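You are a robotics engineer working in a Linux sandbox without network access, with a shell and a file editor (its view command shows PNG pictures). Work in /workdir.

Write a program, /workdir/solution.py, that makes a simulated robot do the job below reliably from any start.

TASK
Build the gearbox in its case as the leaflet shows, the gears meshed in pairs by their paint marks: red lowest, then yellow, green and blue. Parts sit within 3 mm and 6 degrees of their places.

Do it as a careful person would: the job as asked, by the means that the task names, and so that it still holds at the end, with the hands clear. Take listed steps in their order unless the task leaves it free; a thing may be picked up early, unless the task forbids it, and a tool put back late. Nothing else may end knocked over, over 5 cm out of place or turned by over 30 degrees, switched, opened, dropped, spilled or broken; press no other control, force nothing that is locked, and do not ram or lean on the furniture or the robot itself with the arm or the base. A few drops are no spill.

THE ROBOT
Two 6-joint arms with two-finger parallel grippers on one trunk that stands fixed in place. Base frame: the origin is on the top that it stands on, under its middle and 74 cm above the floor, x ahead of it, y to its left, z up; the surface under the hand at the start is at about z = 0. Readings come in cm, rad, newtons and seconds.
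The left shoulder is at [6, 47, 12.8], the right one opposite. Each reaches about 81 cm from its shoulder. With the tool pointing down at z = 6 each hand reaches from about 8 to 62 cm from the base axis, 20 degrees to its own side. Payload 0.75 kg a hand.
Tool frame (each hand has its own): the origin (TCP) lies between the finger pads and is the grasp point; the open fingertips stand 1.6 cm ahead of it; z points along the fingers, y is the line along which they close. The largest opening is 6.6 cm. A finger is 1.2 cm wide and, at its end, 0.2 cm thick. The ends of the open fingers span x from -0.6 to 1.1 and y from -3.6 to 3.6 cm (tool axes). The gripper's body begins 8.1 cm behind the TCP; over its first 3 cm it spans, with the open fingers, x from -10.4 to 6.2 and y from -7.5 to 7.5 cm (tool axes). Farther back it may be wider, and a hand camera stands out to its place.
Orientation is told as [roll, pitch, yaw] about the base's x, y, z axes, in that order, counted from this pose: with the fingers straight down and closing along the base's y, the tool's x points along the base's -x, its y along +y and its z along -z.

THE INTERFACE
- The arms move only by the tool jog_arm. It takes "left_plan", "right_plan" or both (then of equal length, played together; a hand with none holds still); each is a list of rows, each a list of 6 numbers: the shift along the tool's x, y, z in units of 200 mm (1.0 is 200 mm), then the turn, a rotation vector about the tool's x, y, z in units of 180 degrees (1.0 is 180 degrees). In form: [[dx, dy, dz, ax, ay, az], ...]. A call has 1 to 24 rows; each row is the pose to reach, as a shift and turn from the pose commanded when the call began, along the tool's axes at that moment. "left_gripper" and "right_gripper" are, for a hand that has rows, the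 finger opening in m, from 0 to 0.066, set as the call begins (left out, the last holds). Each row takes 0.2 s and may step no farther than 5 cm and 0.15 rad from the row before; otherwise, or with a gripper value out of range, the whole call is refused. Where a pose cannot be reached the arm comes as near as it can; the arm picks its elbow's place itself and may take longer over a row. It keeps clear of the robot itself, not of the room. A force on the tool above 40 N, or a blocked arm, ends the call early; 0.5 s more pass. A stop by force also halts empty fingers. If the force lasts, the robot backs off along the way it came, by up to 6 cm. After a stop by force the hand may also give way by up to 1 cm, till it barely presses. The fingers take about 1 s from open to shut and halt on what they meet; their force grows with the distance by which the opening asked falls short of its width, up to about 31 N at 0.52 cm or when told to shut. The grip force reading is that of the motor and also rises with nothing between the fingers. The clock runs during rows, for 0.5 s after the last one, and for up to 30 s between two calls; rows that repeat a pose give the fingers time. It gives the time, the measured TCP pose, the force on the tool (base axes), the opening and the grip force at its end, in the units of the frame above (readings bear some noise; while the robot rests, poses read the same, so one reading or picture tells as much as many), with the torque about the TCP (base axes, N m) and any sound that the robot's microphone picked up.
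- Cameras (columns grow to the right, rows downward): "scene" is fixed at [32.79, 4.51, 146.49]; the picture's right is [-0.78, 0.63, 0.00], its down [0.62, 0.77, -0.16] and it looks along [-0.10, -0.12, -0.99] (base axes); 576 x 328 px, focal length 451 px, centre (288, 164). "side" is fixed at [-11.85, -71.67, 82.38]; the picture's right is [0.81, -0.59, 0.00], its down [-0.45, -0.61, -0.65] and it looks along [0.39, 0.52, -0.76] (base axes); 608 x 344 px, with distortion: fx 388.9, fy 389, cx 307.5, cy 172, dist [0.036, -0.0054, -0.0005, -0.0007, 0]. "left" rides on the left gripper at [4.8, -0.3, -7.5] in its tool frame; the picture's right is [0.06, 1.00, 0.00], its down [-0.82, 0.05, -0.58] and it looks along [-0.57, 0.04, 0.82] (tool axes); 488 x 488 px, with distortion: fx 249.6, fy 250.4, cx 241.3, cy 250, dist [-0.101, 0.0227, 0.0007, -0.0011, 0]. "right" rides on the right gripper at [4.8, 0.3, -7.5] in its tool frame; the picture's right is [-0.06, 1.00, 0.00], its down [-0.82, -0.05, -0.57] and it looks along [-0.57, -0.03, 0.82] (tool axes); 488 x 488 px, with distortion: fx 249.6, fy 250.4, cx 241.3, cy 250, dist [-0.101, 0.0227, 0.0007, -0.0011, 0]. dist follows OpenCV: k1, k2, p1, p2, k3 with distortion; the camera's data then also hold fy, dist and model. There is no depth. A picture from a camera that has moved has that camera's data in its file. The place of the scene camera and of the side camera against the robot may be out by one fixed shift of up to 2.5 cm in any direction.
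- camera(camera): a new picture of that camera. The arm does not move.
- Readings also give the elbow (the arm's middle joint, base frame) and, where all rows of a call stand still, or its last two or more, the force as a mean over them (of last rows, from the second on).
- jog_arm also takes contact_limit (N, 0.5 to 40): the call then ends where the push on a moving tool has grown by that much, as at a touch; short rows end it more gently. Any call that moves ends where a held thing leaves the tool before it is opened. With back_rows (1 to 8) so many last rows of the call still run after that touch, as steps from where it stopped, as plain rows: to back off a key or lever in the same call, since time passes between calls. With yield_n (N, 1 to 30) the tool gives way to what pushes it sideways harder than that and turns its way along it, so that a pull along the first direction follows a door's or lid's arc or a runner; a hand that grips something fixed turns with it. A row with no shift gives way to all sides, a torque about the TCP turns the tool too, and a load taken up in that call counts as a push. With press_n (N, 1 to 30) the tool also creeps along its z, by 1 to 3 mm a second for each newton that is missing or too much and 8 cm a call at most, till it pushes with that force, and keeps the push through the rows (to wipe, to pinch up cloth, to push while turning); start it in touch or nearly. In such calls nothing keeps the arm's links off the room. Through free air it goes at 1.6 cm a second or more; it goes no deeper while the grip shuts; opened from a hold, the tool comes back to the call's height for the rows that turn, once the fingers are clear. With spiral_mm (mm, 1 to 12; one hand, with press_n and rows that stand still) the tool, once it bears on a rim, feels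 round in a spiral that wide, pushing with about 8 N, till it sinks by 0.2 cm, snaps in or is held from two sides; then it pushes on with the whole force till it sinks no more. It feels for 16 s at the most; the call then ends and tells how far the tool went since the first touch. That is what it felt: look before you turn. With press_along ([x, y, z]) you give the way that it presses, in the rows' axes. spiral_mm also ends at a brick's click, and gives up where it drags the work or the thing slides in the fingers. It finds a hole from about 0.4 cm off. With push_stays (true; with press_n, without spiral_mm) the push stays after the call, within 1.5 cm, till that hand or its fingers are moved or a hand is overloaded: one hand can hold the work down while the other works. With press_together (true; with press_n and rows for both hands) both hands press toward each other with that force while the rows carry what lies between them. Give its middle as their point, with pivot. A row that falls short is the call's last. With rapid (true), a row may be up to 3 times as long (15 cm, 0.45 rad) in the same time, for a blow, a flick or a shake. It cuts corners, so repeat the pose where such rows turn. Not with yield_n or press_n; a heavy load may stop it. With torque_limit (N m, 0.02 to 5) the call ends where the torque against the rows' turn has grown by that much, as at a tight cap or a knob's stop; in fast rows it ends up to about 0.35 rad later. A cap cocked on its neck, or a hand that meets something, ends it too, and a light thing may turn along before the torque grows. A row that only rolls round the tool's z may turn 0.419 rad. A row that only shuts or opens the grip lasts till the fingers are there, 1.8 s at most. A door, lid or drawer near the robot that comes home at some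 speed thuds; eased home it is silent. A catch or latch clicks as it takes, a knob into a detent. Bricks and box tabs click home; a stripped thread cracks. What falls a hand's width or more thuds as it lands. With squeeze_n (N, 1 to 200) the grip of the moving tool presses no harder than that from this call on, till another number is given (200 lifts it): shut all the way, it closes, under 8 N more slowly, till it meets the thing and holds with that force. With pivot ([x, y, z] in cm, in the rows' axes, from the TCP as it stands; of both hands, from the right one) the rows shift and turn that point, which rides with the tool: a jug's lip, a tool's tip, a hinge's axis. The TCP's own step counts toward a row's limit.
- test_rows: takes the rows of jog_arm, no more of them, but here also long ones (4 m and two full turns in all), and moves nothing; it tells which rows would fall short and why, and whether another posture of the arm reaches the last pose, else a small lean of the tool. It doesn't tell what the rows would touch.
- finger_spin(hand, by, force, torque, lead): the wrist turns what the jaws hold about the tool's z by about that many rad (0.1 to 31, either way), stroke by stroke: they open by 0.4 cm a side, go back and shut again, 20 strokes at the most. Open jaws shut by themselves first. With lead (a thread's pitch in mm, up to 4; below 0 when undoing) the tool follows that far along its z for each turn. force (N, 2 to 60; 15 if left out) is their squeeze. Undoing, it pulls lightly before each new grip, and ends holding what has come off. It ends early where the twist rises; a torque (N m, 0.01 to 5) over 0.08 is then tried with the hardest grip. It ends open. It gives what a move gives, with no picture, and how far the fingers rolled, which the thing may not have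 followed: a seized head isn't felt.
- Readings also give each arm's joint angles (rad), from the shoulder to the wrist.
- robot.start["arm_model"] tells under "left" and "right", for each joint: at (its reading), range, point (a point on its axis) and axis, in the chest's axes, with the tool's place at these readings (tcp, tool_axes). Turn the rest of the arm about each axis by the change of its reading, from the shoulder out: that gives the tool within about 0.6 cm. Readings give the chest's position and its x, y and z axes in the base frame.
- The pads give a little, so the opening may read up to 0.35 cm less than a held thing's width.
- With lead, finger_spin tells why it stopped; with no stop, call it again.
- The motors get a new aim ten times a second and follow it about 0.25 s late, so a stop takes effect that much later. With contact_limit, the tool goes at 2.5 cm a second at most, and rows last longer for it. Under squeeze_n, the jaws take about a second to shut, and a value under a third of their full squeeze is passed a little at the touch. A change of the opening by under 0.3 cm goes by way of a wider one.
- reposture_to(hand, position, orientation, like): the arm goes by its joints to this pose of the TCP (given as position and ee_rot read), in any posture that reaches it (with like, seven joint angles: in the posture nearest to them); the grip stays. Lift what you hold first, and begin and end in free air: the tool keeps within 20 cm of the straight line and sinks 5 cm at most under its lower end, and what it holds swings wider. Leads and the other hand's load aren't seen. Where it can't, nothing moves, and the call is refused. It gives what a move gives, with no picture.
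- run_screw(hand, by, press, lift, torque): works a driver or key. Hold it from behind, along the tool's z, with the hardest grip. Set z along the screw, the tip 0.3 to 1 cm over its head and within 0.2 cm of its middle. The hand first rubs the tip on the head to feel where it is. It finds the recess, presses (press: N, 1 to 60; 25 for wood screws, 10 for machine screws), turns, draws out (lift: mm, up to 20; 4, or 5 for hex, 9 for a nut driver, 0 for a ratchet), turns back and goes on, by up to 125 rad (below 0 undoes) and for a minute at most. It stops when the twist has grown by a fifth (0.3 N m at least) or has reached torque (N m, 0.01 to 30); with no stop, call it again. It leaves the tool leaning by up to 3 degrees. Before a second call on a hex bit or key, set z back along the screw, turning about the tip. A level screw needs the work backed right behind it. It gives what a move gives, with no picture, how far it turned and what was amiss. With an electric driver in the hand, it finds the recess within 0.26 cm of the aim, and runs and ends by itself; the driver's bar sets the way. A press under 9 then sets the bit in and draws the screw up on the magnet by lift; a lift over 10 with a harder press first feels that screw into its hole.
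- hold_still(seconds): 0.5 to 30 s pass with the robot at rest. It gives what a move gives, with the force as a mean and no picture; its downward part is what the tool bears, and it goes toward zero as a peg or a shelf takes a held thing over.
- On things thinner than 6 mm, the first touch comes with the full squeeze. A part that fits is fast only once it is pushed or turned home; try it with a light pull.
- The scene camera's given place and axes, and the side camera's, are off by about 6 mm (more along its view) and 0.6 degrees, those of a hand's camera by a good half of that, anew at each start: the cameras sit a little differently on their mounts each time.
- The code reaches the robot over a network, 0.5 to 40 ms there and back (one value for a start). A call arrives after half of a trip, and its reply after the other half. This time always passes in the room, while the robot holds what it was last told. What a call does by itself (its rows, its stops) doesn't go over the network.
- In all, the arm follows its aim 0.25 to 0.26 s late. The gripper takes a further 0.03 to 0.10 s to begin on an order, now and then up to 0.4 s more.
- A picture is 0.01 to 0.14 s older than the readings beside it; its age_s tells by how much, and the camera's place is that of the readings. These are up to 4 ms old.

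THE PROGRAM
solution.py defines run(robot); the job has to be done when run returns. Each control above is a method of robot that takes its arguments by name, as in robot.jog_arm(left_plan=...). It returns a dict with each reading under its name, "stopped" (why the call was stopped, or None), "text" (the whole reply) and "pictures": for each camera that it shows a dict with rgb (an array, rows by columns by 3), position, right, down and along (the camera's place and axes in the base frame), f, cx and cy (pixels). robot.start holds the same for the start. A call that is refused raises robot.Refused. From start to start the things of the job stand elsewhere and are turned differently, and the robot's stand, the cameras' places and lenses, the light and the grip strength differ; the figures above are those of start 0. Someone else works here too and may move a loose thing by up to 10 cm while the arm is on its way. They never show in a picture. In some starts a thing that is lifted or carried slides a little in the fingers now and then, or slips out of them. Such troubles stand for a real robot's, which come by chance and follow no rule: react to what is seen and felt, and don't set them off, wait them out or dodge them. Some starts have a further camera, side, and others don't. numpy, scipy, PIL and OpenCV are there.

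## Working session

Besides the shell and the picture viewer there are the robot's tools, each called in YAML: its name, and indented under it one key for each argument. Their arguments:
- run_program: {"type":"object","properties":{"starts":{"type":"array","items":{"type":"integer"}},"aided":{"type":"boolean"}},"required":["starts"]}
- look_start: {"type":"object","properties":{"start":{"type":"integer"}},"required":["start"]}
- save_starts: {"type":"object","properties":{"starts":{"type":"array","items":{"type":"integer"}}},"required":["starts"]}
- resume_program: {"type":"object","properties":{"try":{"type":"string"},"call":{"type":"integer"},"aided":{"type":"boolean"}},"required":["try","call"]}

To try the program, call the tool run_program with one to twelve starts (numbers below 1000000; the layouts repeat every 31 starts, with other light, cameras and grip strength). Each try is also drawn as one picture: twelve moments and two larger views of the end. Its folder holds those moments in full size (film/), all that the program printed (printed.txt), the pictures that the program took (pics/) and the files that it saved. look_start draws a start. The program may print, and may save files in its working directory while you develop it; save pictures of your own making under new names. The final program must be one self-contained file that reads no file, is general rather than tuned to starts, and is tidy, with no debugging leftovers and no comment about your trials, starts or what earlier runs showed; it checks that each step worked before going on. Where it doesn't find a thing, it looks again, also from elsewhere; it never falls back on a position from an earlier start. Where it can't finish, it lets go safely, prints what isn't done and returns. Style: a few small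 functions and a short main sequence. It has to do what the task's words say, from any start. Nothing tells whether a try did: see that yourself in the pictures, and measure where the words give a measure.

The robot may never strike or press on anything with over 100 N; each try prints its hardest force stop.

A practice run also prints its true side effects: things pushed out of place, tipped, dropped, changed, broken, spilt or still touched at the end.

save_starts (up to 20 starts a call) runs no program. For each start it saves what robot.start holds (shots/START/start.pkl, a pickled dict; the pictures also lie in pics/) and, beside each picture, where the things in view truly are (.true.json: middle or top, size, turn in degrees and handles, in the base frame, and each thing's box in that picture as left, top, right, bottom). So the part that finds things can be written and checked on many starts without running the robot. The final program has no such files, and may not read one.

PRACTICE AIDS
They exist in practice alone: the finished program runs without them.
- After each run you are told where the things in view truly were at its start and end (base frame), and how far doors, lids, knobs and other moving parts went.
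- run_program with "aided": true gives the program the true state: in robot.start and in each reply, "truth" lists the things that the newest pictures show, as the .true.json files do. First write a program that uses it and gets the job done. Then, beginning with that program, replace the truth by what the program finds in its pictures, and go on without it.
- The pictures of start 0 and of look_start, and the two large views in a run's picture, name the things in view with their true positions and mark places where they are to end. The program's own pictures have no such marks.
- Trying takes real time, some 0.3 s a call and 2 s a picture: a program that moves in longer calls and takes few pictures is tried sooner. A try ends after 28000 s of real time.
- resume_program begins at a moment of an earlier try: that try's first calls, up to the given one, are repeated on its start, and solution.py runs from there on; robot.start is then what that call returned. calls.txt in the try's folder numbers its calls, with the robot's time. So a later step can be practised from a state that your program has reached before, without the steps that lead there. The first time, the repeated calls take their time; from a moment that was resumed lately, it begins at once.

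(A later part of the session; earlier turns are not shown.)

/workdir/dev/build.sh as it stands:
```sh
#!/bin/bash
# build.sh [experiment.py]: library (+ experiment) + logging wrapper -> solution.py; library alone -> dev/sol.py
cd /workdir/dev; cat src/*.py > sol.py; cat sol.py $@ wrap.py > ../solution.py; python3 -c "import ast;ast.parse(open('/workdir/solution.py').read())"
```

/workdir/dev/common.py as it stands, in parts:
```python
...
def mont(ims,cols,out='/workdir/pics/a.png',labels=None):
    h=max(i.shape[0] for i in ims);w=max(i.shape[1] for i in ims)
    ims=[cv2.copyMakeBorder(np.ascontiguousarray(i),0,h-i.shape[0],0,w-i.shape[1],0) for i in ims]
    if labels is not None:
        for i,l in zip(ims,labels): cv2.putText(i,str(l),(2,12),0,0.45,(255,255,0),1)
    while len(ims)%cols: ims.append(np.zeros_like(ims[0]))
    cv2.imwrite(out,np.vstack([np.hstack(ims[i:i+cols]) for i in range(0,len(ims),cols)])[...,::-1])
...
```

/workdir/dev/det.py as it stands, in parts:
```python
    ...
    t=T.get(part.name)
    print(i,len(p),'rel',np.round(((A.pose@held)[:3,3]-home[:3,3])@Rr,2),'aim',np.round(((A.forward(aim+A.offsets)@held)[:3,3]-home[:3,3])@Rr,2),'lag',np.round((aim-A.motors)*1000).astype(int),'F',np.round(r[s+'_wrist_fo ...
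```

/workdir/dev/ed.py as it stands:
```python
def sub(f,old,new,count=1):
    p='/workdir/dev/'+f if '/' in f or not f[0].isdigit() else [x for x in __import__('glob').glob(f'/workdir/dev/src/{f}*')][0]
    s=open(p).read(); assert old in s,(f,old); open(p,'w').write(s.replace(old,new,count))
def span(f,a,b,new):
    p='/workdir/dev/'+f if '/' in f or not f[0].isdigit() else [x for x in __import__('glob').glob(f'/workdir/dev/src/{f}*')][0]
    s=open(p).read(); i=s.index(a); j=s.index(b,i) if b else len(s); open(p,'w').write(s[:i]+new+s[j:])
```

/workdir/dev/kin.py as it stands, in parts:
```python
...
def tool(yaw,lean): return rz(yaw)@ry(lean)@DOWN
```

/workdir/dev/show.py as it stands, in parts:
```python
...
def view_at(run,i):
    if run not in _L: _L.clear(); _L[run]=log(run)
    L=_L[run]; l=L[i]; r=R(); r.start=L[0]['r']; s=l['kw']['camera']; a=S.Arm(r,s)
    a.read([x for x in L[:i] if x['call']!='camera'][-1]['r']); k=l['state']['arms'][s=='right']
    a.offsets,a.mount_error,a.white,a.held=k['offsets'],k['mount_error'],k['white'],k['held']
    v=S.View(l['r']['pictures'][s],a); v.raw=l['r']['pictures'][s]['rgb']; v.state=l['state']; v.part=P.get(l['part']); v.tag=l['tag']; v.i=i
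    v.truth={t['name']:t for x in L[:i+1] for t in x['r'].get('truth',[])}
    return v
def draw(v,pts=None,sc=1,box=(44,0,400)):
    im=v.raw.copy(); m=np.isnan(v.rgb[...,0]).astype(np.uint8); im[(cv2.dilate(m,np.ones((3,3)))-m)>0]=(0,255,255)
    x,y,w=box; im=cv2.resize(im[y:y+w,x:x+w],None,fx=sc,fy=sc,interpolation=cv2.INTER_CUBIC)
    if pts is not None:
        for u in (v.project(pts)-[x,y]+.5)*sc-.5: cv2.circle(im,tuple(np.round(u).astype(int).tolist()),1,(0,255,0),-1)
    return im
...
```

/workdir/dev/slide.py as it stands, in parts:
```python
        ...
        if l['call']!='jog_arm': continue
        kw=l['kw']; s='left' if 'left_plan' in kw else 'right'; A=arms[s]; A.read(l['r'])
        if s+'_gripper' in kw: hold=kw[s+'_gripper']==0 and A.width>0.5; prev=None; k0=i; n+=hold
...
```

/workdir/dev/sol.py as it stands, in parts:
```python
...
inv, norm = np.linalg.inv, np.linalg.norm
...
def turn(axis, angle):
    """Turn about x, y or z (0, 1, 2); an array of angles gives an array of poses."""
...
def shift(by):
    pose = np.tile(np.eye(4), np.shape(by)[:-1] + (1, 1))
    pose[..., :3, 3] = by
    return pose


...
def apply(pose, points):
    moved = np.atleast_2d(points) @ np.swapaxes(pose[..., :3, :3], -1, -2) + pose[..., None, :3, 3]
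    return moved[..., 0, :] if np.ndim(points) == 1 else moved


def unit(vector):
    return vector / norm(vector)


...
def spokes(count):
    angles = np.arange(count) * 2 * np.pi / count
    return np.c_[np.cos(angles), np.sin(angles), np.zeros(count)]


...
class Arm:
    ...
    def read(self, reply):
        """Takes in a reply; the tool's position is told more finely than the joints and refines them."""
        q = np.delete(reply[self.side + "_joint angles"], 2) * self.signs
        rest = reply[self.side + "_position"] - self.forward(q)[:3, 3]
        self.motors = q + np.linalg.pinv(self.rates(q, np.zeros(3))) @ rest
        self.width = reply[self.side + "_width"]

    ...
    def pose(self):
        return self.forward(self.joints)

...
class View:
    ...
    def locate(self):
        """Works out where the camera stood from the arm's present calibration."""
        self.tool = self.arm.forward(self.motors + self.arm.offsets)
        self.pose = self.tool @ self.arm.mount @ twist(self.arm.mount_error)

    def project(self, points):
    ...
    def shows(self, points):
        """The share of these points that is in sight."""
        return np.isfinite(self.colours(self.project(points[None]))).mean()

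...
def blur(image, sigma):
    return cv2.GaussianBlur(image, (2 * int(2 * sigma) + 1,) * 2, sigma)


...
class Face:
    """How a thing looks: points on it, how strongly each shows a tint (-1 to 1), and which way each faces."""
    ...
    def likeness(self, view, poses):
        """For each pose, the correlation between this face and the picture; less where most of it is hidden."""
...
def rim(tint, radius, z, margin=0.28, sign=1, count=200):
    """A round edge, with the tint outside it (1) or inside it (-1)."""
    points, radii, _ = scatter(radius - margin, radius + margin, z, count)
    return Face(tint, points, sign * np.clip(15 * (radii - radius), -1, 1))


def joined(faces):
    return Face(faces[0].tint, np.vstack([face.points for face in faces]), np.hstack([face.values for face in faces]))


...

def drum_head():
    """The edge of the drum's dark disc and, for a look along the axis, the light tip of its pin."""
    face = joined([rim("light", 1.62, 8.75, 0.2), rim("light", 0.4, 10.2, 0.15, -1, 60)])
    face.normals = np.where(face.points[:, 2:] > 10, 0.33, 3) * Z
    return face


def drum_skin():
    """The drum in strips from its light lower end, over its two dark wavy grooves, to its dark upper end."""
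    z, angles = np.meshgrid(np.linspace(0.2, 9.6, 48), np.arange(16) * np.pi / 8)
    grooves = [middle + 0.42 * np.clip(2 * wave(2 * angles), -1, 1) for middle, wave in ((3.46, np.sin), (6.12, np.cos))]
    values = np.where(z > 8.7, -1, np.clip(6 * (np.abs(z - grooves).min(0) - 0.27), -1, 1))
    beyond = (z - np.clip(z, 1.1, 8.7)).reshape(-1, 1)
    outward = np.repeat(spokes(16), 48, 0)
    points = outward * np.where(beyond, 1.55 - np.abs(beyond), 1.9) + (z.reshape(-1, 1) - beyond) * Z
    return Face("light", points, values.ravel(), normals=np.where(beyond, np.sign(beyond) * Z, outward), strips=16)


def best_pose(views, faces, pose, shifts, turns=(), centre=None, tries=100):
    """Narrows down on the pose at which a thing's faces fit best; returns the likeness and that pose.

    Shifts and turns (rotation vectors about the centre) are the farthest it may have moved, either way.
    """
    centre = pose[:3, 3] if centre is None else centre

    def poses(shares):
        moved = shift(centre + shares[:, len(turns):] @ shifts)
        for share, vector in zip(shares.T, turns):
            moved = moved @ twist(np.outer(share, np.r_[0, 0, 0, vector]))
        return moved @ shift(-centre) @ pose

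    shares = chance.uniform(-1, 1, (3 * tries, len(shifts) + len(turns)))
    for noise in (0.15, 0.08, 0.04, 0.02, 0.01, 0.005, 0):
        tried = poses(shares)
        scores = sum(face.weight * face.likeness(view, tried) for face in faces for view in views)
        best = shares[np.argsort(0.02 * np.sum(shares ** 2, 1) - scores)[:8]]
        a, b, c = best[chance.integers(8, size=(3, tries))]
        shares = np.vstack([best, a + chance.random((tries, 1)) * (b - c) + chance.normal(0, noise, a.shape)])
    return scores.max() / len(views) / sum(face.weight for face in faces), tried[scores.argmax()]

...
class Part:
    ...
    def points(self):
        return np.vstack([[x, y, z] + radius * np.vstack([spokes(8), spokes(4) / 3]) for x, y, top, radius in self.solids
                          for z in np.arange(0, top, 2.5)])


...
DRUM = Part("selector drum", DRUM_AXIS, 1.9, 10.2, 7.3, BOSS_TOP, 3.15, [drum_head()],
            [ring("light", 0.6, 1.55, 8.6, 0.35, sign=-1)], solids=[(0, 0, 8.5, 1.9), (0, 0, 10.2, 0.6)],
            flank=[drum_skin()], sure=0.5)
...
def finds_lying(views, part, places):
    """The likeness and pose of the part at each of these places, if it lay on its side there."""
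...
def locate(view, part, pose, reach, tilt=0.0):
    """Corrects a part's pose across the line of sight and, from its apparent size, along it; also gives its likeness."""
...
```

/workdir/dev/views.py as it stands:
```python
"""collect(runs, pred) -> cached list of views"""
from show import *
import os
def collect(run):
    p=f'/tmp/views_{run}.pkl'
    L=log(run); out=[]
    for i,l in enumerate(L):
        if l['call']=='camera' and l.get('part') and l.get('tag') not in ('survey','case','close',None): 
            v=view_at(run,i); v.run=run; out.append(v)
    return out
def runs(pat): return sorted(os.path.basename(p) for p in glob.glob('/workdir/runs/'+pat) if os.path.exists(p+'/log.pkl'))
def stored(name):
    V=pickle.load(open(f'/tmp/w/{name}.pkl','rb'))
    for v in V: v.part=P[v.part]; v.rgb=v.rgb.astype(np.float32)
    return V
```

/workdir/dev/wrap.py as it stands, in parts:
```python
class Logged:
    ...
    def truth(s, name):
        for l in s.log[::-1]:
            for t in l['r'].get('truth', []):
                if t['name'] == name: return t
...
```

View /workdir/pics/a.png

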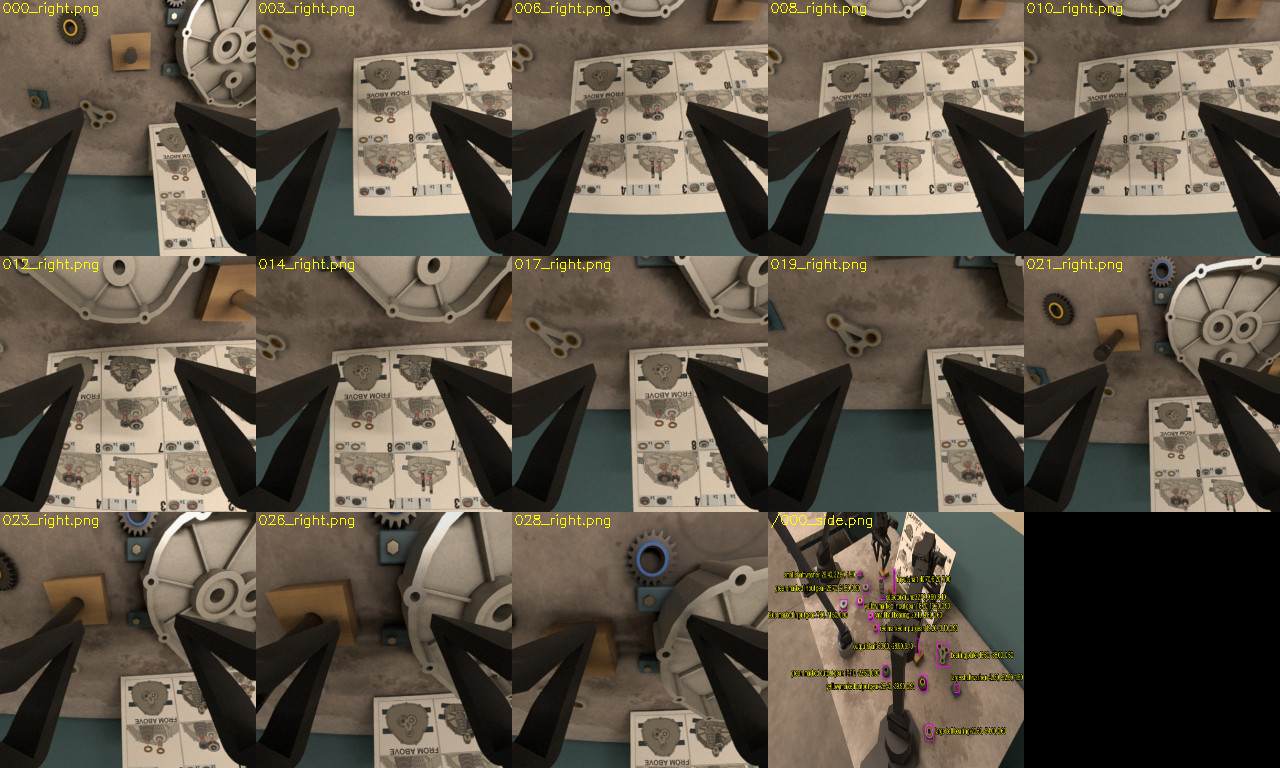

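```bash
cd /workdir/dev; cat > x8.py <<'E'
from views import *
from sol import *
out=[]
for run in ['021_start36','021_start45','021_start61','021_start55','021_start37','019_start47']:
    L=log(run)
    for i,l in enumerate(L):
        if l['call']=='camera' and l.get('tag') in('close','survey'):
            t=[t for t in l['r'].get('truth',[]) if t['name']==DRUM.name]
            if t and t[0]['tilt']==90:
                v=view_at(run,i); v.run=run; p=np.array(t[0]['centre'])
                later=[x['state']['places'].get(DRUM.name) for x in L[i:] if 'state' in x and x.get('tag') not in('survey',)]
                v.est=next((q for q in later if q is not None and abs(q[2,2])<.1),None); v.p=p
                if v.shows(p+3*spokes(12))>0.9 and norm(v.pose[:3,3]-p)<48: out.append(v)
for v in out: v.part=DRUM.name; v.arm.robot=None; v.rgb=v.rgb.astype(np.float16)
pickle.dump(out,open('/tmp/w/lying.pkl','wb')); print(len(out))
E
python3 x8.py; cat > x7.py <<'E'
from views import *
from sol import *
V={(v.run[-2:],v.i):v for v in stored('lying')}; ims=[];lab=[]
for k,flip in [(('36',103),0),(('36',105),0),(('45',686),0),(('45',682),0),(('61',837),1),(('61',833),1)]:
    v=V[k]; q=v.est; s,q=best_pose([v],DRUM.flank,q,[.7*X,.7*Y],[.1*Z,.3*q[:3,2]],apply(q,[0,0,5.1]),tries=250)
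    ax=q[:3,2]*(-1 if flip else 1); c=apply(q,[0,0,5.1]); side=unit(np.cross(v.pose[:3,3]-c,ax))
    g=c+np.arange(-2.5,2.5,.02)[:,None,None]*side+np.arange(-6.4,6.4,.02)[None,:,None]*ax
    im=np.nan_to_num(cv2.remap(v.rgb,v.project(g),None,cv2.INTER_CUBIC)).clip(0,255).astype(np.uint8)
    for z in range(-1,12): im[:12,65+50*z]=(255,0,0); im[120:130,65+50*z]=(255,0,0)
    ims.append(im); lab.append(f'{k} {s:.2f} foot left')
mont(ims,2,labels=lab)
E
python3 x7.py
```

```text
77
```

View /workdir/pics/a.png

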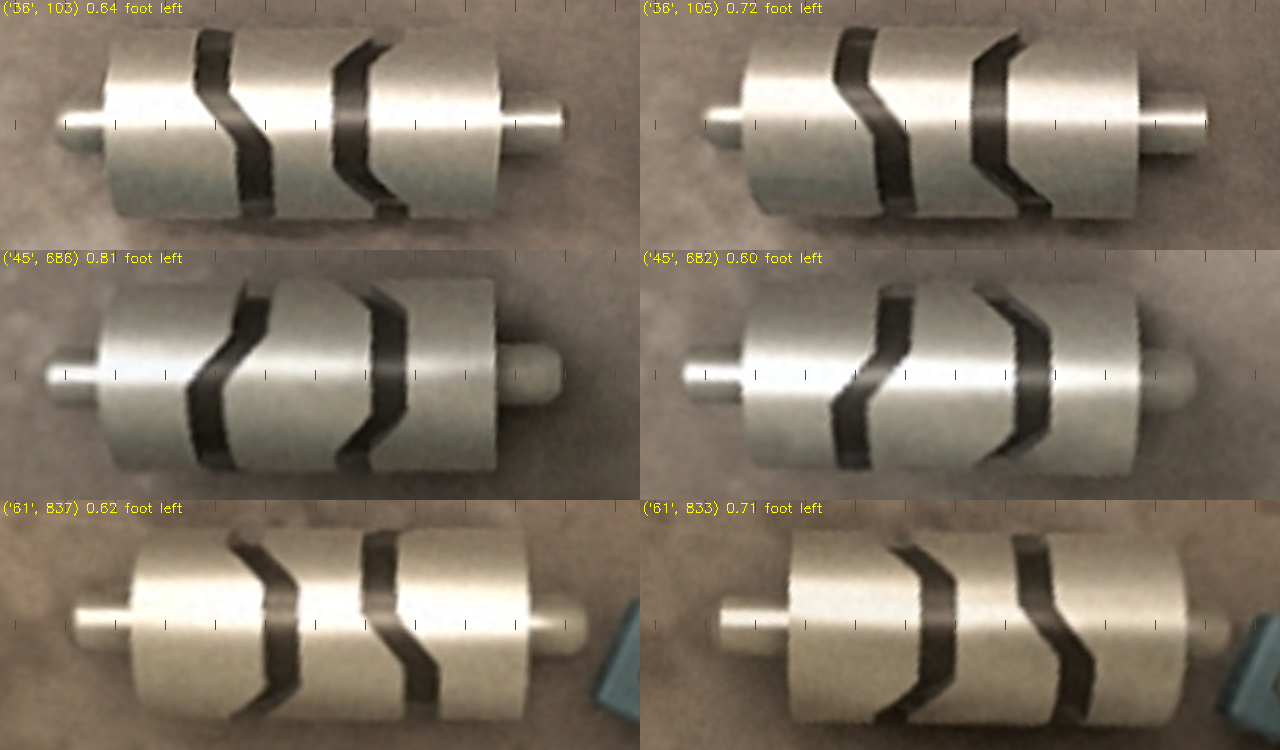

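```bash
cd /workdir/dev; cat > x7.py <<'E'
from views import *
from sol import *
V={(v.run[-2:] if v.run[:3]=='021' else v.run,v.i):v for v in stored('drum')}
ims=[];lab=[]
for k in [('45',710),('45',713),('45',717),('45',720),('45',723),('61',859),('61',863),('61',867),('61',870),('61',873),('55',784),('55',788),('55',791),('55',794),('55',797),('61',649),('37',740),('35',693),('31',671),('39',599)]:
    v=V[k]; pose=v.state['places'].get(DRUM.name); pose=v.tool@v.arm.held if pose is None else pose
    s,q=locate(v,DRUM,pose,0.8); p=apply(q,[0,0,9.5]); u=v.project(p[None])[0].astype(int); d=norm(v.pose[:3,3]-p); h=int(480/d)
    im=np.pad(v.raw,((h,h),(h,h),(0,0)))[u[1]:u[1]+2*h,u[0]:u[0]+2*h]; ims.append(cv2.resize(im,(250,250),interpolation=cv2.INTER_CUBIC)); lab.append(f'{k} d{d:.0f}')
mont(ims,5,labels=lab)
E
python3 x7.py
```

```text
(no output)
```

View /workdir/pics/a.png

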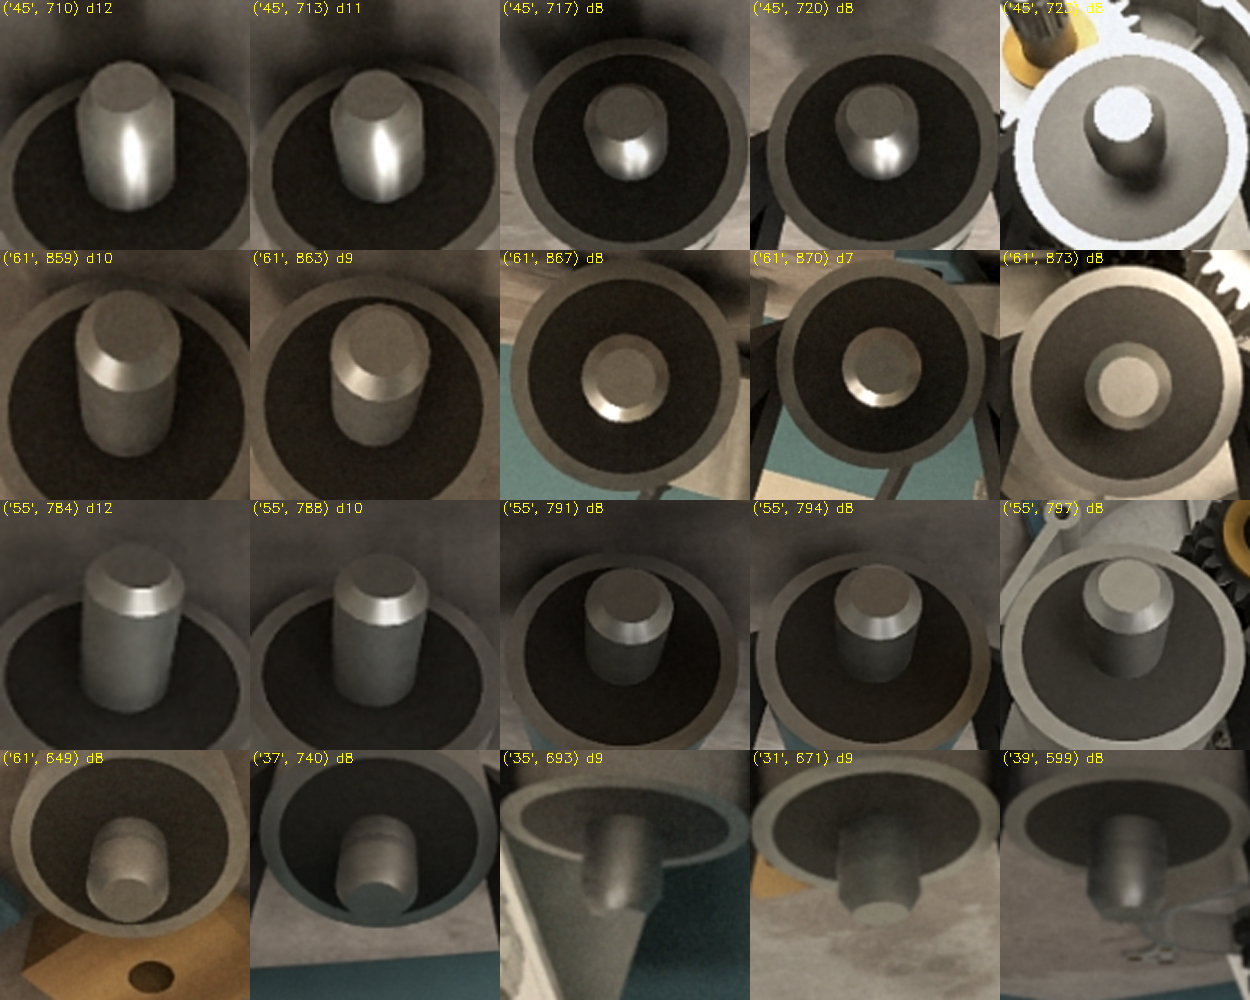

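```bash
cd /workdir/dev; cat > x7.py <<'E'
from views import *
from sol import *
V=[v for v in stored('drum') if v.tag!='after' and DRUM.name not in v.state['places']]
def head(r=1.6,z=8.9,m=0.2):
    face = joined([rim("light", r, z, m), rim("light", 0.4, 10.2, 0.15, -1, 60)])
    face.normals = np.where(face.points[:, 2:] > 10, 0.33, 3) * Z
    return face
def skin(w,a=3.95,b=6.55):
    z, angles = np.meshgrid(np.linspace(2.6, 7.9, 36), np.arange(24) * np.pi / 12)
    grooves = [middle + 0.42 * np.clip(2 * wave(2 * angles), -1, 1) for middle, wave in ((a, np.sin), (b, np.cos))]
    outward = np.repeat(spokes(24), 36, 0)
    f=Face("light", 1.9*outward+z.reshape(-1,1)*Z, np.clip(6 * (np.abs(z - grooves).min(0) - 0.27), -1, 1).ravel(), w, normals=outward*1.7, strips=24)
    return f
var=dict(head=[head()],skin=[head(),skin(0.5)]); E={k:[] for k in var}
for v in V[int(sys.argv[1])::2]:
    t=v.truth[DRUM.name]; tt=t['tilt'] if t['tilt']<135 else 180-t['tilt']; pose=v.tool@v.arm.held
    mark, side = apply(pose, 8.9*Z), v.tool[:3, 1]; sight = unit(mark - v.pose[:3, 3]); out=f"{v.run} {v.i} {v.tag} lean {np.arcsin(inv(v.arm.held)[2,0]):+.1f} T{t['tilt']:3d}"
    for k,faces in var.items():
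        s,q=best_pose([v],faces,pose,[.8*sight,.3*side,1.5*np.cross(side,sight)],[1.6*pose[:3,2],.3*side],mark,tries=300)
        out+=f" | {k} {s:.2f} dz {apply(q,5.1*Z)[2]-t['centre'][2]:+.2f} tilt {np.degrees(np.arccos(q[2,2]))-tt:+.1f}"
    print(out,'%.2f'%faces[1].likeness(v,q[None])[0])
E
python3 x7.py 0 > /tmp/w/o0 & python3 x7.py 1; wait; cat /tmp/w/o0
```

```text
019_start32 666 fit lean -0.1 T  1 | head 0.72 dz -0.09 tilt +0.5 | skin 0.66 dz -0.04 tilt -0.0 0.62
019_start38 554 fit lean +0.5 T  0 | head 0.86 dz -0.04 tilt +1.3 | skin 0.57 dz -0.04 tilt +1.7 0.00
019_start47 571 fit lean -0.5 T  1 | head 0.84 dz -0.05 tilt -0.4 | skin 0.78 dz -0.06 tilt +0.2 0.69
019_start47 595 fit lean -0.5 T  7 | head 0.82 dz +0.10 tilt -3.0 | skin 0.58 dz +0.42 tilt -6.8 0.26
019_start47 623 fit lean -0.5 T 18 | head 0.72 dz +0.07 tilt -1.1 | skin 0.55 dz -0.01 tilt -0.4 0.22
019_start50 630 hover lean -0.1 T  0 | head 0.65 dz -0.26 tilt +8.7 | skin 0.60 dz -0.08 tilt +0.1 0.60
021_start31 671 hover lean -0.4 T  2 | head 0.86 dz +0.01 tilt +0.2 | skin 0.79 dz +0.01 tilt -0.1 0.69
021_start35 693 hover lean -0.6 T  1 | head 0.72 dz -0.13 tilt +0.5 | skin 0.73 dz -0.13 tilt +0.3 0.82
021_start37 740 hover lean -0.1 T  0 | head 0.67 dz -0.03 tilt +9.2 | skin 0.61 dz -0.00 tilt +0.7 0.70
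021_start37 767 fit lean +0.1 T  4 | head 0.78 dz +0.03 tilt -1.9 | skin 0.60 dz -0.03 tilt +1.1 0.29
021_start39 599 hover lean -0.5 T  1 | head 0.80 dz -0.10 tilt -0.8 | skin 0.76 dz -0.04 tilt +0.4 0.72
021_start39 619 fit lean -0.5 T  0 | head 0.85 dz -0.09 tilt +0.4 | skin 0.66 dz -0.10 tilt +0.4 0.42
021_start39 650 fit lean -0.5 T  1 | head 0.85 dz -0.05 tilt -0.6 | skin 0.71 dz -0.05 tilt -0.7 0.45
021_start45 603 hover lean -0.1 T  1 | head 0.74 dz -0.06 tilt +0.8 | skin 0.70 dz +0.04 tilt -0.4 0.67
021_start45 723 fit lean +0.9 T  2 | head 0.86 dz -0.00 tilt -0.9 | skin 0.67 dz -0.09 tilt -0.8 0.33
021_start55 797 fit lean +0.8 T171 | head 0.75 dz -0.44 tilt -2.5 | skin 0.62 dz -0.31 tilt -0.0 0.50
021_start55 833 fit lean +0.9 T171 | head 0.70 dz -0.58 tilt -3.7 | skin 0.63 dz -0.35 tilt -0.3 0.63
021_start55 862 fit lean +0.9 T173 | head 0.69 dz -0.50 tilt -4.7 | skin 0.66 dz -0.32 tilt -0.9 0.70
021_start57 587 fit lean -0.5 T  2 | head 0.85 dz -0.14 tilt -0.5 | skin 0.77 dz -0.08 tilt +0.1 0.63
021_start61 654 fit lean +0.1 T  5 | head 0.77 dz -0.14 tilt -3.0 | skin 0.59 dz -0.08 tilt -2.9 0.26
021_start61 686 fit lean +0.1 T  5 | head 0.76 dz -0.03 tilt -1.7 | skin 0.60 dz -0.13 tilt -3.0 0.28
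021_start61 713 fit lean +0.1 T  4 | head 0.81 dz +0.03 tilt -0.6 | skin 0.61 dz -0.04 tilt -2.5 0.28
021_start61 739 fit lean +0.1 T  4 | head 0.81 dz -0.16 tilt -0.5 | skin 0.62 dz -0.15 tilt -2.2 0.26
021_start61 873 fit lean +0.6 T172 | head 0.78 dz -0.23 tilt -2.5 | skin 0.52 dz -0.25 tilt -1.2 0.00
019_start32 662 hover lean -0.1 T  0 | head 0.71 dz -0.02 tilt +2.2 | skin 0.65 dz +0.08 tilt +0.4 0.59
019_start38 550 hover lean +0.5 T  1 | head 0.74 dz +0.15 tilt +1.0 | skin 0.49 dz +0.21 tilt +0.3 0.00
019_start47 568 hover lean -0.5 T  1 | head 0.74 dz -0.15 tilt +0.7 | skin 0.75 dz -0.10 tilt +0.4 0.80
019_start47 583 fit lean -0.5 T  1 | head 0.84 dz +0.05 tilt +0.5 | skin 0.67 dz +0.02 tilt +0.1 0.36
019_start47 610 fit lean -0.5 T 17 | head 0.73 dz +0.07 tilt -0.8 | skin 0.51 dz +0.05 tilt -1.0 0.07
019_start47 635 fit lean -0.5 T 20 | head 0.76 dz +0.07 tilt -2.1 | skin 0.55 dz -0.00 tilt -1.7 0.07
019_start50 633 fit lean -0.1 T  0 | head 0.67 dz +0.13 tilt +1.3 | skin 0.62 dz -0.03 tilt +0.5 0.56
021_start31 674 fit lean -0.4 T  2 | head 0.77 dz +0.02 tilt -0.0 | skin 0.75 dz +0.03 tilt -0.4 0.75
021_start35 695 fit lean -0.6 T  1 | head 0.81 dz +0.04 tilt +1.1 | skin 0.76 dz -0.04 tilt -0.4 0.70
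021_start37 742 fit lean +0.1 T  5 | head 0.78 dz -0.04 tilt -2.7 | skin 0.57 dz -0.21 tilt -3.8 0.24
021_start37 782 fit lean +0.1 T  4 | head 0.80 dz +0.09 tilt +0.5 | skin 0.59 dz +0.01 tilt -0.4 0.20
021_start39 602 fit lean -0.5 T  1 | head 0.82 dz -0.03 tilt +0.4 | skin 0.77 dz -0.01 tilt +0.4 0.69
021_start39 635 fit lean -0.5 T  0 | head 0.84 dz -0.04 tilt +0.2 | skin 0.71 dz +0.03 tilt +0.3 0.48
021_start39 666 fit lean -0.5 T  1 | head 0.85 dz -0.02 tilt -0.5 | skin 0.80 dz -0.03 tilt -0.3 0.70
021_start45 720 hover lean +0.8 T 89 | head 0.79 dz +0.35 tilt +3.9 | skin 0.55 dz +0.20 tilt +2.7 0.15
021_start55 794 hover lean +0.9 T 91 | head 0.69 dz -0.73 tilt -10.9 | skin 0.56 dz -0.04 tilt -2.6 0.57
021_start55 819 fit lean +0.8 T169 | head 0.73 dz -0.51 tilt -6.2 | skin 0.62 dz -0.17 tilt -0.3 0.54
021_start55 848 fit lean +0.9 T172 | head 0.70 dz -0.42 tilt -4.4 | skin 0.65 dz -0.29 tilt -0.7 0.67
021_start57 584 hover lean -0.5 T  1 | head 0.85 dz +0.02 tilt -0.1 | skin 0.82 dz +0.03 tilt +0.2 0.78
021_start61 652 hover lean -0.0 T  1 | head 0.77 dz -0.06 tilt -0.4 | skin 0.61 dz -0.01 tilt +0.7 0.37
021_start61 671 fit lean +0.1 T  4 | head 0.78 dz -0.09 tilt -1.8 | skin 0.61 dz -0.14 tilt -2.6 0.29
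021_start61 699 fit lean +0.1 T  4 | head 0.81 dz -0.06 tilt -1.2 | skin 0.61 dz -0.08 tilt -2.8 0.27
021_start61 726 fit lean +0.1 T  4 | head 0.79 dz -0.08 tilt -2.0 | skin 0.62 dz -0.11 tilt -2.3 0.26
021_start61 870 hover lean +0.5 T 91 | head 0.79 dz +0.44 tilt +6.2 | skin 0.51 dz +0.58 tilt +8.4 0.00
```

```bash
cd /workdir/dev; cat > x9.py <<'E'
from views import *
np.set_printoptions(precision=2,suppress=True,linewidth=200)
L=log(sys.argv[1])
for i in range(int(sys.argv[2]),min(int(sys.argv[3]),len(L))):
    l=L[i]
    if l['call']!='jog_arm': continue
    s='left' if 'left_plan' in l['kw'] else 'right'; r=l['r']
    print(i,s,len(l['kw'][s+'_plan']),r[s+'_position'],np.delete(r[s+'_joint angles'],2),r[s+'_wrist_force'],r['text'][:330].replace('\n',' ') if 'reach' in r['text'] or r['stopped'] else '')
E
python3 x9.py 021_start36 98 133
```

```text
99 right 18 [31.98, -44.5, 24.29] [ 0.07 -0.33  1.86  0.03  1.6   0.02] [5.6, 1.7, 3.5] 
100 left 8 [50.52, 46.41, 17.42] [ 0.01  0.29  1.36  0.    1.48 -0.67] [-8.4, -0.5, -2.7] 
102 left 8 [50.84, 47.37, 17.36] [-0.01  0.3   1.35  0.01  1.48 -0.  ] [-8.9, 1.0, -2.6] 
104 left 8 [50.7, 48.2, 16.89] [-0.03  0.3   1.36  0.01  1.47  0.67] [5.7, -1.1, 0.1] 
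106 left 9 [32.32, 44.45, 24.22] [ 0.09 -0.33  1.86  0.01  1.58  0.02] [4.3, 0.3, 2.4] 
107 right 9 [48.74, -33.51, 17.56] [0.29 0.31 1.33 0.03 1.5  0.7 ] [-6.6, -1.9, -1.5] 
109 right 8 [49.18, -32.56, 17.63] [0.31 0.33 1.29 0.03 1.51 0.03] [-3.4, -1.1, 0.1] 
111 right 8 [48.8, -31.69, 17.56] [ 0.33  0.33  1.3   0.03  1.51 -0.65] [-6.5, -1.9, -1.4] 
113 right 10 [31.98, -44.13, 24.04] [ 0.09 -0.33  1.87  0.03  1.59  0.03] [4.9, 0.9, 1.9] 
114 left 12 [21.5, 35.32, 16.97] [ 0.73 -0.43  2.2  -0.08  1.52 -0.44] [3.0, -3.5, 1.8] 
116 left 8 [21.06, 38.95, 17.79] [ 0.48 -0.65  2.3   0.01  1.46 -0.02] [2.7, -2.9, 1.9] 
118 left 8 [23.66, 40.73, 16.65] [ 0.24 -0.45  2.22  0.09  1.52  0.43] [-4.1, 0.3, -3.2] 
120 left 24 [-5.59, 20.65, 28.61] [ 2.06 -0.03  1.44 -0.11  2.04 -0.27] [3.2, 5.3, -4.6] 
121 left 17 [-11.12, 3.21, 15.53] [ 2.05  0.61  0.96 -0.27  1.85 -0.78] [4.9, 10.0, -2.4] 
123 left 3 [-11.53, 4.29, 14.7] [ 2.09  0.54  1.11 -0.31  1.74 -0.92] [-6.2, -9.6, 1.6] 
125 left 24 [-10.13, 7.33, 24.99] [ 2.1   0.43  0.95 -0.34  2.01 -1.  ] [-0.8, 0.1, -2.2] clock: 200.4 left_position: [-10.13, 7.33, 24.99] left_ee_rot: [-0.005, 0.405, -2.999] left_wrist_force: [-0.8, 0.1, -2.2] left_torque: [-0.1, 0.08, 0.04] left_width: 6.6 left_finger_force: 0.1 left_joint angles: [2.1, 0.431, 0.0, 0.946, -0.344, 2.007, -1.005] left_elbow: [-3.09, 31.49, 37.59] left hand out of reach, approached 
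126 left 24 [-10.23, 7.44, 25.55] [ 2.1   0.42  0.94 -0.35  2.01 -1.01] [-1.3, -0.8, 0.2] clock: 231.1 left_position: [-10.23, 7.44, 25.55] left_ee_rot: [0.005, 0.398, -2.998] left_wrist_force: [-1.3, -0.8, 0.2] left_torque: [-0.04, 0.02, 0.04] left_width: 6.6 left_finger_force: 0.1 left_joint angles: [2.103, 0.422, 0.0, 0.939, -0.346, 2.011, -1.009] left_elbow: [-3.0, 31.69, 37.69] left hand out of reach, approached
127 left 1 [-10.23, 7.44, 25.56] [ 2.1   0.42  0.94 -0.35  2.01 -1.01] [-0.5, -2.0, -0.3] clock: 231.8 left_position: [-10.23, 7.44, 25.56] left_ee_rot: [0.005, 0.398, -2.998] left_wrist_force: [-0.5, -2.0, -0.3] left_torque: [-0.06, 0.06, 0.02] left_width: 6.6 left_finger_force: 0.0 left_joint angles: [2.103, 0.422, 0.0, 0.939, -0.346, 2.011, -1.009] left_elbow: [-3.0, 31.69, 37.69] left hand out of reach, approache
128 right 1 [31.79, -44.31, 24.04] [ 0.08 -0.34  1.88  0.03  1.59  0.03] [1.8, 1.7, 0.4] 
129 left 1 [-10.23, 7.45, 25.57] [ 2.1   0.42  0.94 -0.35  2.01 -1.01] [-0.8, -2.1, -0.1] 
130 left 24 [-10.24, 7.45, 25.59] [ 2.1   0.42  0.94 -0.35  2.01 -1.01] [-1.5, -3.2, 0.1] clock: 235.0 left_position: [-10.24, 7.45, 25.59] left_ee_rot: [0.005, 0.398, -2.998] left_wrist_force: [-1.5, -3.2, 0.1] left_torque: [-0.03, 0.03, 0.06] left_width: 6.6 left_finger_force: 0.0 left_joint angles: [2.103, 0.422, 0.0, 0.939, -0.346, 2.011, -1.009] left_elbow: [-3.0, 31.69, 37.69] left hand out of reach, approached
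131 left 1 [-10.24, 7.45, 25.59] [ 2.1   0.42  0.94 -0.35  2.01 -1.01] [-1.6, -1.8, 0.3] clock: 235.7 left_position: [-10.24, 7.45, 25.59] left_ee_rot: [0.007, 0.398, -2.998] left_wrist_force: [-1.6, -1.8, 0.3] left_torque: [-0.03, 0.04, 0.04] left_width: 6.6 left_finger_force: 0.0 left_joint angles: [2.103, 0.422, 0.0, 0.939, -0.346, 2.011, -1.009] left_elbow: [-3.0, 31.69, 37.69] left hand out of reach, approached
132 right 1 [31.74, -44.3, 24.12] [ 0.08 -0.34  1.88  0.03  1.59  0.03] [4.3, 2.1, 0.3] 
```

```bash
cd /workdir/dev; python3 - <<'E'
from ed import *
span('45','def drum_head','def best_pose','''def drum_head():
    """The edge of the drum's dark disc and, for a look along the axis, the light tip of its pin."""
    face = joined([rim("light", 1.6, 8.9, 0.2), rim("light", 0.4, 10.2, 0.15, -1, 60)])
    face.normals = np.where(face.points[:, 2:] > 10, 0.33, 3) * Z
    return face


def drum_skin():
    """The drum in strips from one dark end, over its two dark wavy grooves, to the other."""
    z, angles = np.meshgrid(np.linspace(0.8, 9.7, 48), np.arange(16) * np.pi / 8)
    grooves = [middle + 0.42 * np.clip(2 * wave(2 * angles), -1, 1) for middle, wave in ((3.95, np.sin), (6.55, np.cos))]
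    beyond = (z - np.clip(z, 1.6, 8.9)).reshape(-1, 1)
    values = np.where(beyond[:, 0], -1, np.clip(6 * (np.abs(z - grooves).min(0) - 0.27), -1, 1).ravel())
    outward = np.repeat(spokes(16), 48, 0)
    points = outward * np.where(beyond, 1.55 - np.abs(beyond), 1.9) + (z.reshape(-1, 1) - beyond) * Z
    return Face("light", points, values, 0.4, normals=np.where(beyond, np.sign(beyond) * Z, 1.3 * outward), strips=16)


''')
E
./build.sh spy.py; cat > x7.py <<'E'
from views import *
from sol import *
V=stored('lying'); res={}
for run in sorted({v.run for v in V}):
    W=sorted([v for v in V if v.run==run],key=lambda v:norm(v.pose[:3,3]-v.p))[:4]
    s,q0=max(finds_lying(W,DRUM,[W[0].p]),key=lambda f:f[0])
    if q0[0,2]+q0[1,2]<0: q0=q0@shift(10.5*Z)@turn(0,np.pi)
    print(run,'%.2f'%s,q0[:3,2].round(2),'middle offset %.2f'%((W[0].p-apply(q0,5.25*Z))@q0[:3,2]))
    for v in W:
        s,q=best_pose([v],DRUM.flank,q0,[.7*X,.7*Y],[1.6*q0[:3,2],.1*Z],apply(q0,5.25*Z),tries=250); v.q=q
        res.setdefault(run,[]).append(v)
        g=np.log(v.rgb+10); G=np.sqrt(sum(d**2 for d in np.gradient(blur(g,.7),axis=(0,1))).sum(2)).astype(np.float32)
        e=lambda z,r:np.mean(cv2.remap(G,v.project(apply(q,r*spokes(40)+z*Z))[None],None,cv2.INTER_LINEAR))*100
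        print('  ',v.i,'d%.0f %.2f'%(norm(v.pose[:3,3]-v.p),s),'low end: long %.0f %.0f short %.0f'%(e(0,.4),e(.2,.6),e(.3,.4)),' high end: long %.0f %.0f short %.0f'%(e(10.5,.4),e(10.3,.6),e(10.2,.4)),' vote %+.0f'%(e(0,.4)-e(.3,.4)-e(10.5,.4)+e(10.2,.4)))
for r in res.values():
    for v in r: v.part=DRUM.name
pickle.dump(res,open('/tmp/w/lying2.pkl','wb'))
E
python3 x7.py
```

```text
019_start47 0.56 [0.7  0.71 0.  ] middle offset -0.18
   738 d38 0.61 low end: long 20 17 short 20  high end: long 5 5 short 12  vote +8
   675 d38 0.65 low end: long 24 22 short 23  high end: long 5 8 short 20  vote +16
   673 d39 0.58 low end: long 39 37 short 41  high end: long 5 10 short 17  vote +10
   736 d39 0.57 low end: long 46 43 short 42  high end: long 6 9 short 16  vote +14
021_start36 0.57 [0.11 0.99 0.  ] middle offset -0.14
   105 d22 0.58 low end: long 6 19 short 23  high end: long 5 10 short 18  vote -4
   103 d23 0.58 low end: long 16 17 short 23  high end: long 4 8 short 17  vote +6
   101 d23 0.57 low end: long 19 19 short 23  high end: long 3 7 short 15  vote +8
   58 d37 0.58 low end: long 20 26 short 39  high end: long 6 10 short 17  vote -7
021_start37 0.55 [ 0.92 -0.39  0.  ] middle offset -0.06
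   867 d23 0.56 low end: long 10 17 short 21  high end: long 46 42 short 36  vote -22
   865 d24 0.55 low end: long 7 16 short 21  high end: long 42 33 short 34  vote -22
   863 d24 0.55 low end: long 7 15 short 19  high end: long 47 30 short 32  vote -28
   818 d36 0.57 low end: long 9 18 short 28  high end: long 37 34 short 31  vote -24
021_start45 0.69 [-0.22  0.98 -0.  ] middle offset 0.11
   684 d24 0.57 low end: long 7 12 short 24  high end: long 20 20 short 29  vote -7
   686 d24 0.56 low end: long 9 16 short 31  high end: long 16 19 short 29  vote -10
   682 d24 0.56 low end: long 6 8 short 14  high end: long 18 18 short 26  vote +0
   680 d37 0.59 low end: long 0 6 short 10  high end: long 24 23 short 31  vote -3
021_start55 0.78 [ 0.96 -0.26 -0.  ] middle offset 0.01
   105 d24 0.82 low end: long 15 15 short 26  high end: long 6 5 short 3  vote -13
   667 d24 0.80 low end: long 16 13 short 23  high end: long 8 7 short 7  vote -8
   767 d25 0.78 low end: long 14 13 short 25  high end: long 10 7 short 10  vote -11
   103 d25 0.79 low end: long 18 16 short 26  high end: long 3 4 short 2  vote -10
021_start61 0.58 [0.4  0.92 0.  ] middle offset 0.39
   833 d23 0.61 low end: long 14 12 short 15  high end: long 5 15 short 28  vote +23
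   837 d24 0.58 low end: long 5 12 short 22  high end: long 21 19 short 24  vote -14
   835 d24 0.58 low end: long 11 10 short 20  high end: long 15 21 short 22  vote -2
   784 d36 0.59 low end: long 7 11 short 18  high end: long 23 23 short 33  vote -2
```

```bash
cd /workdir/dev; cat > x7.py <<'E'
from views import *
from sol import *
np.set_printoptions(precision=0,suppress=True,linewidth=200)
V={(v.run[-2:] if v.run[:3]=='021' else v.run,v.i):v for v in stored('drum')}
ims=[];lab=[]
for k in [('45',710),('45',713),('45',717),('61',859),('61',863),('61',867),('55',784),('55',788),('55',791),('61',643),('37',733),('35',687)]:
    v=V[k]; pose=v.state['places'].get(DRUM.name)
    mark, side = apply(pose, 8.9*Z), v.tool[:3, 1]; sight = unit(mark - v.pose[:3, 3])
    s,q=best_pose([v],[rim("light", 1.6, 8.9, 0.2),drum_skin()],pose,[.8*sight,.5*side,.8*np.cross(side,sight)],[1.6*pose[:3,2],.1*Z],mark,tries=600)
    g=np.log(v.rgb+10); G=np.sqrt(sum(d**2 for d in np.gradient(blur(g,.7),axis=(0,1))).sum(2)).astype(np.float32)
    e=lambda z,r:np.mean(np.sqrt(cv2.remap(G,v.project(apply(q,r*spokes(40)+z*Z))[None],None,cv2.INTER_LINEAR)))*100
    zs=np.arange(9.9,10.8,.1)
    print(k,'%.2f'%s,np.array([e(z,.4) for z in zs]),100*np.array([rim('plain',.4,z,.15,-1).likeness(v,q[None])[0] for z in zs]))
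    p=apply(q,[0,0,7.5]); u=v.project(p[None])[0].astype(int); h=80
    f=drum_skin(); e_=apply(inv(q),v.pose[:3,3]); pts=np.vstack([1.6*spokes(30)+8.9*Z,.4*spokes(16)+(10.5 if k[1]>750 else 10.2)*Z,f.points[(f.values<0)&(f.normals@e_>.3*norm(e_))&(f.normals[:,2]==0)]])
    ims.append(draw(v,apply(q,pts),2,(u[0]-h,max(u[1]-h,0),2*h))); lab.append(str(k))
mont(ims,4,labels=lab)
E
python3 x7.py
```

```text
('45', 710) 0.74 [26. 26. 33. 65. 37. 34. 33. 32. 32. 36.] [ 11.  10.  57.  80.  16.  -8. -20. -18.   8.  24.]
('45', 713) 0.74 [25. 25. 32. 62. 37. 31. 31. 31. 30. 31.] [  3.   2.  58.  81.  39.   2. -12. -26. -36.  -7.]
('45', 717) 0.65 [28. 31. 42. 49. 46. 39. 31. 29. 29. 27.] [34. 60. 72. 77. 71. 50. 15.  7. 14.  5.]
('61', 859) 0.74 [32. 28. 24. 23. 24. 27. 39. 35. 25. 26.] [ -5.  -9. -10. -11.   3.  56.  78.  75.  44.   7.]
('61', 863) 0.74 [22. 22. 25. 28. 26. 32. 36. 38. 31. 28.] [  3.  16.  40.  64.  72.  60.  37.  10. -18.  -1.]
('61', 867) 0.68 [35. 37. 38. 39. 39. 39. 39. 38. 38. 36.] [76. 76. 76. 75. 75. 75. 75. 74. 74. 72.]
('55', 784) 0.65 [35. 38. 41. 30. 26. 27. 42. 20. 17. 16.] [  3.   4.   5.  -8. -10. -15.  68.  30. -12.  -9.]
('55', 788) 0.68 [33. 41. 31. 26. 25. 37. 29. 18. 16. 17.] [  7.  14.   3.  -7. -17.  56.  54.  -4.   3.  22.]
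('55', 791) 0.69 [24. 23. 23. 24. 31. 37. 31. 28. 29. 29.] [ 9.  2. -1. 21. 56. 77. 75. 48. 20. 13.]
('61', 643) 0.76 [23. 27. 35. 44. 47. 44. 38. 34. 32. 31.] [45. 61. 72. 73. 63. 37.  7.  5.  6. -4.]
('37', 733) 0.80 [18. 18. 28. 41. 47. 38. 29. 33. 39. 40.] [ 13.  37.  62.  74.  66.  45.  15. -14.  -9.  -3.]
('35', 687) 0.77 [26. 28. 32. 38. 26. 23. 23. 23. 21. 20.] [16. 19. 20. 74. 29. -3.  8. 27. 21. 19.]
```

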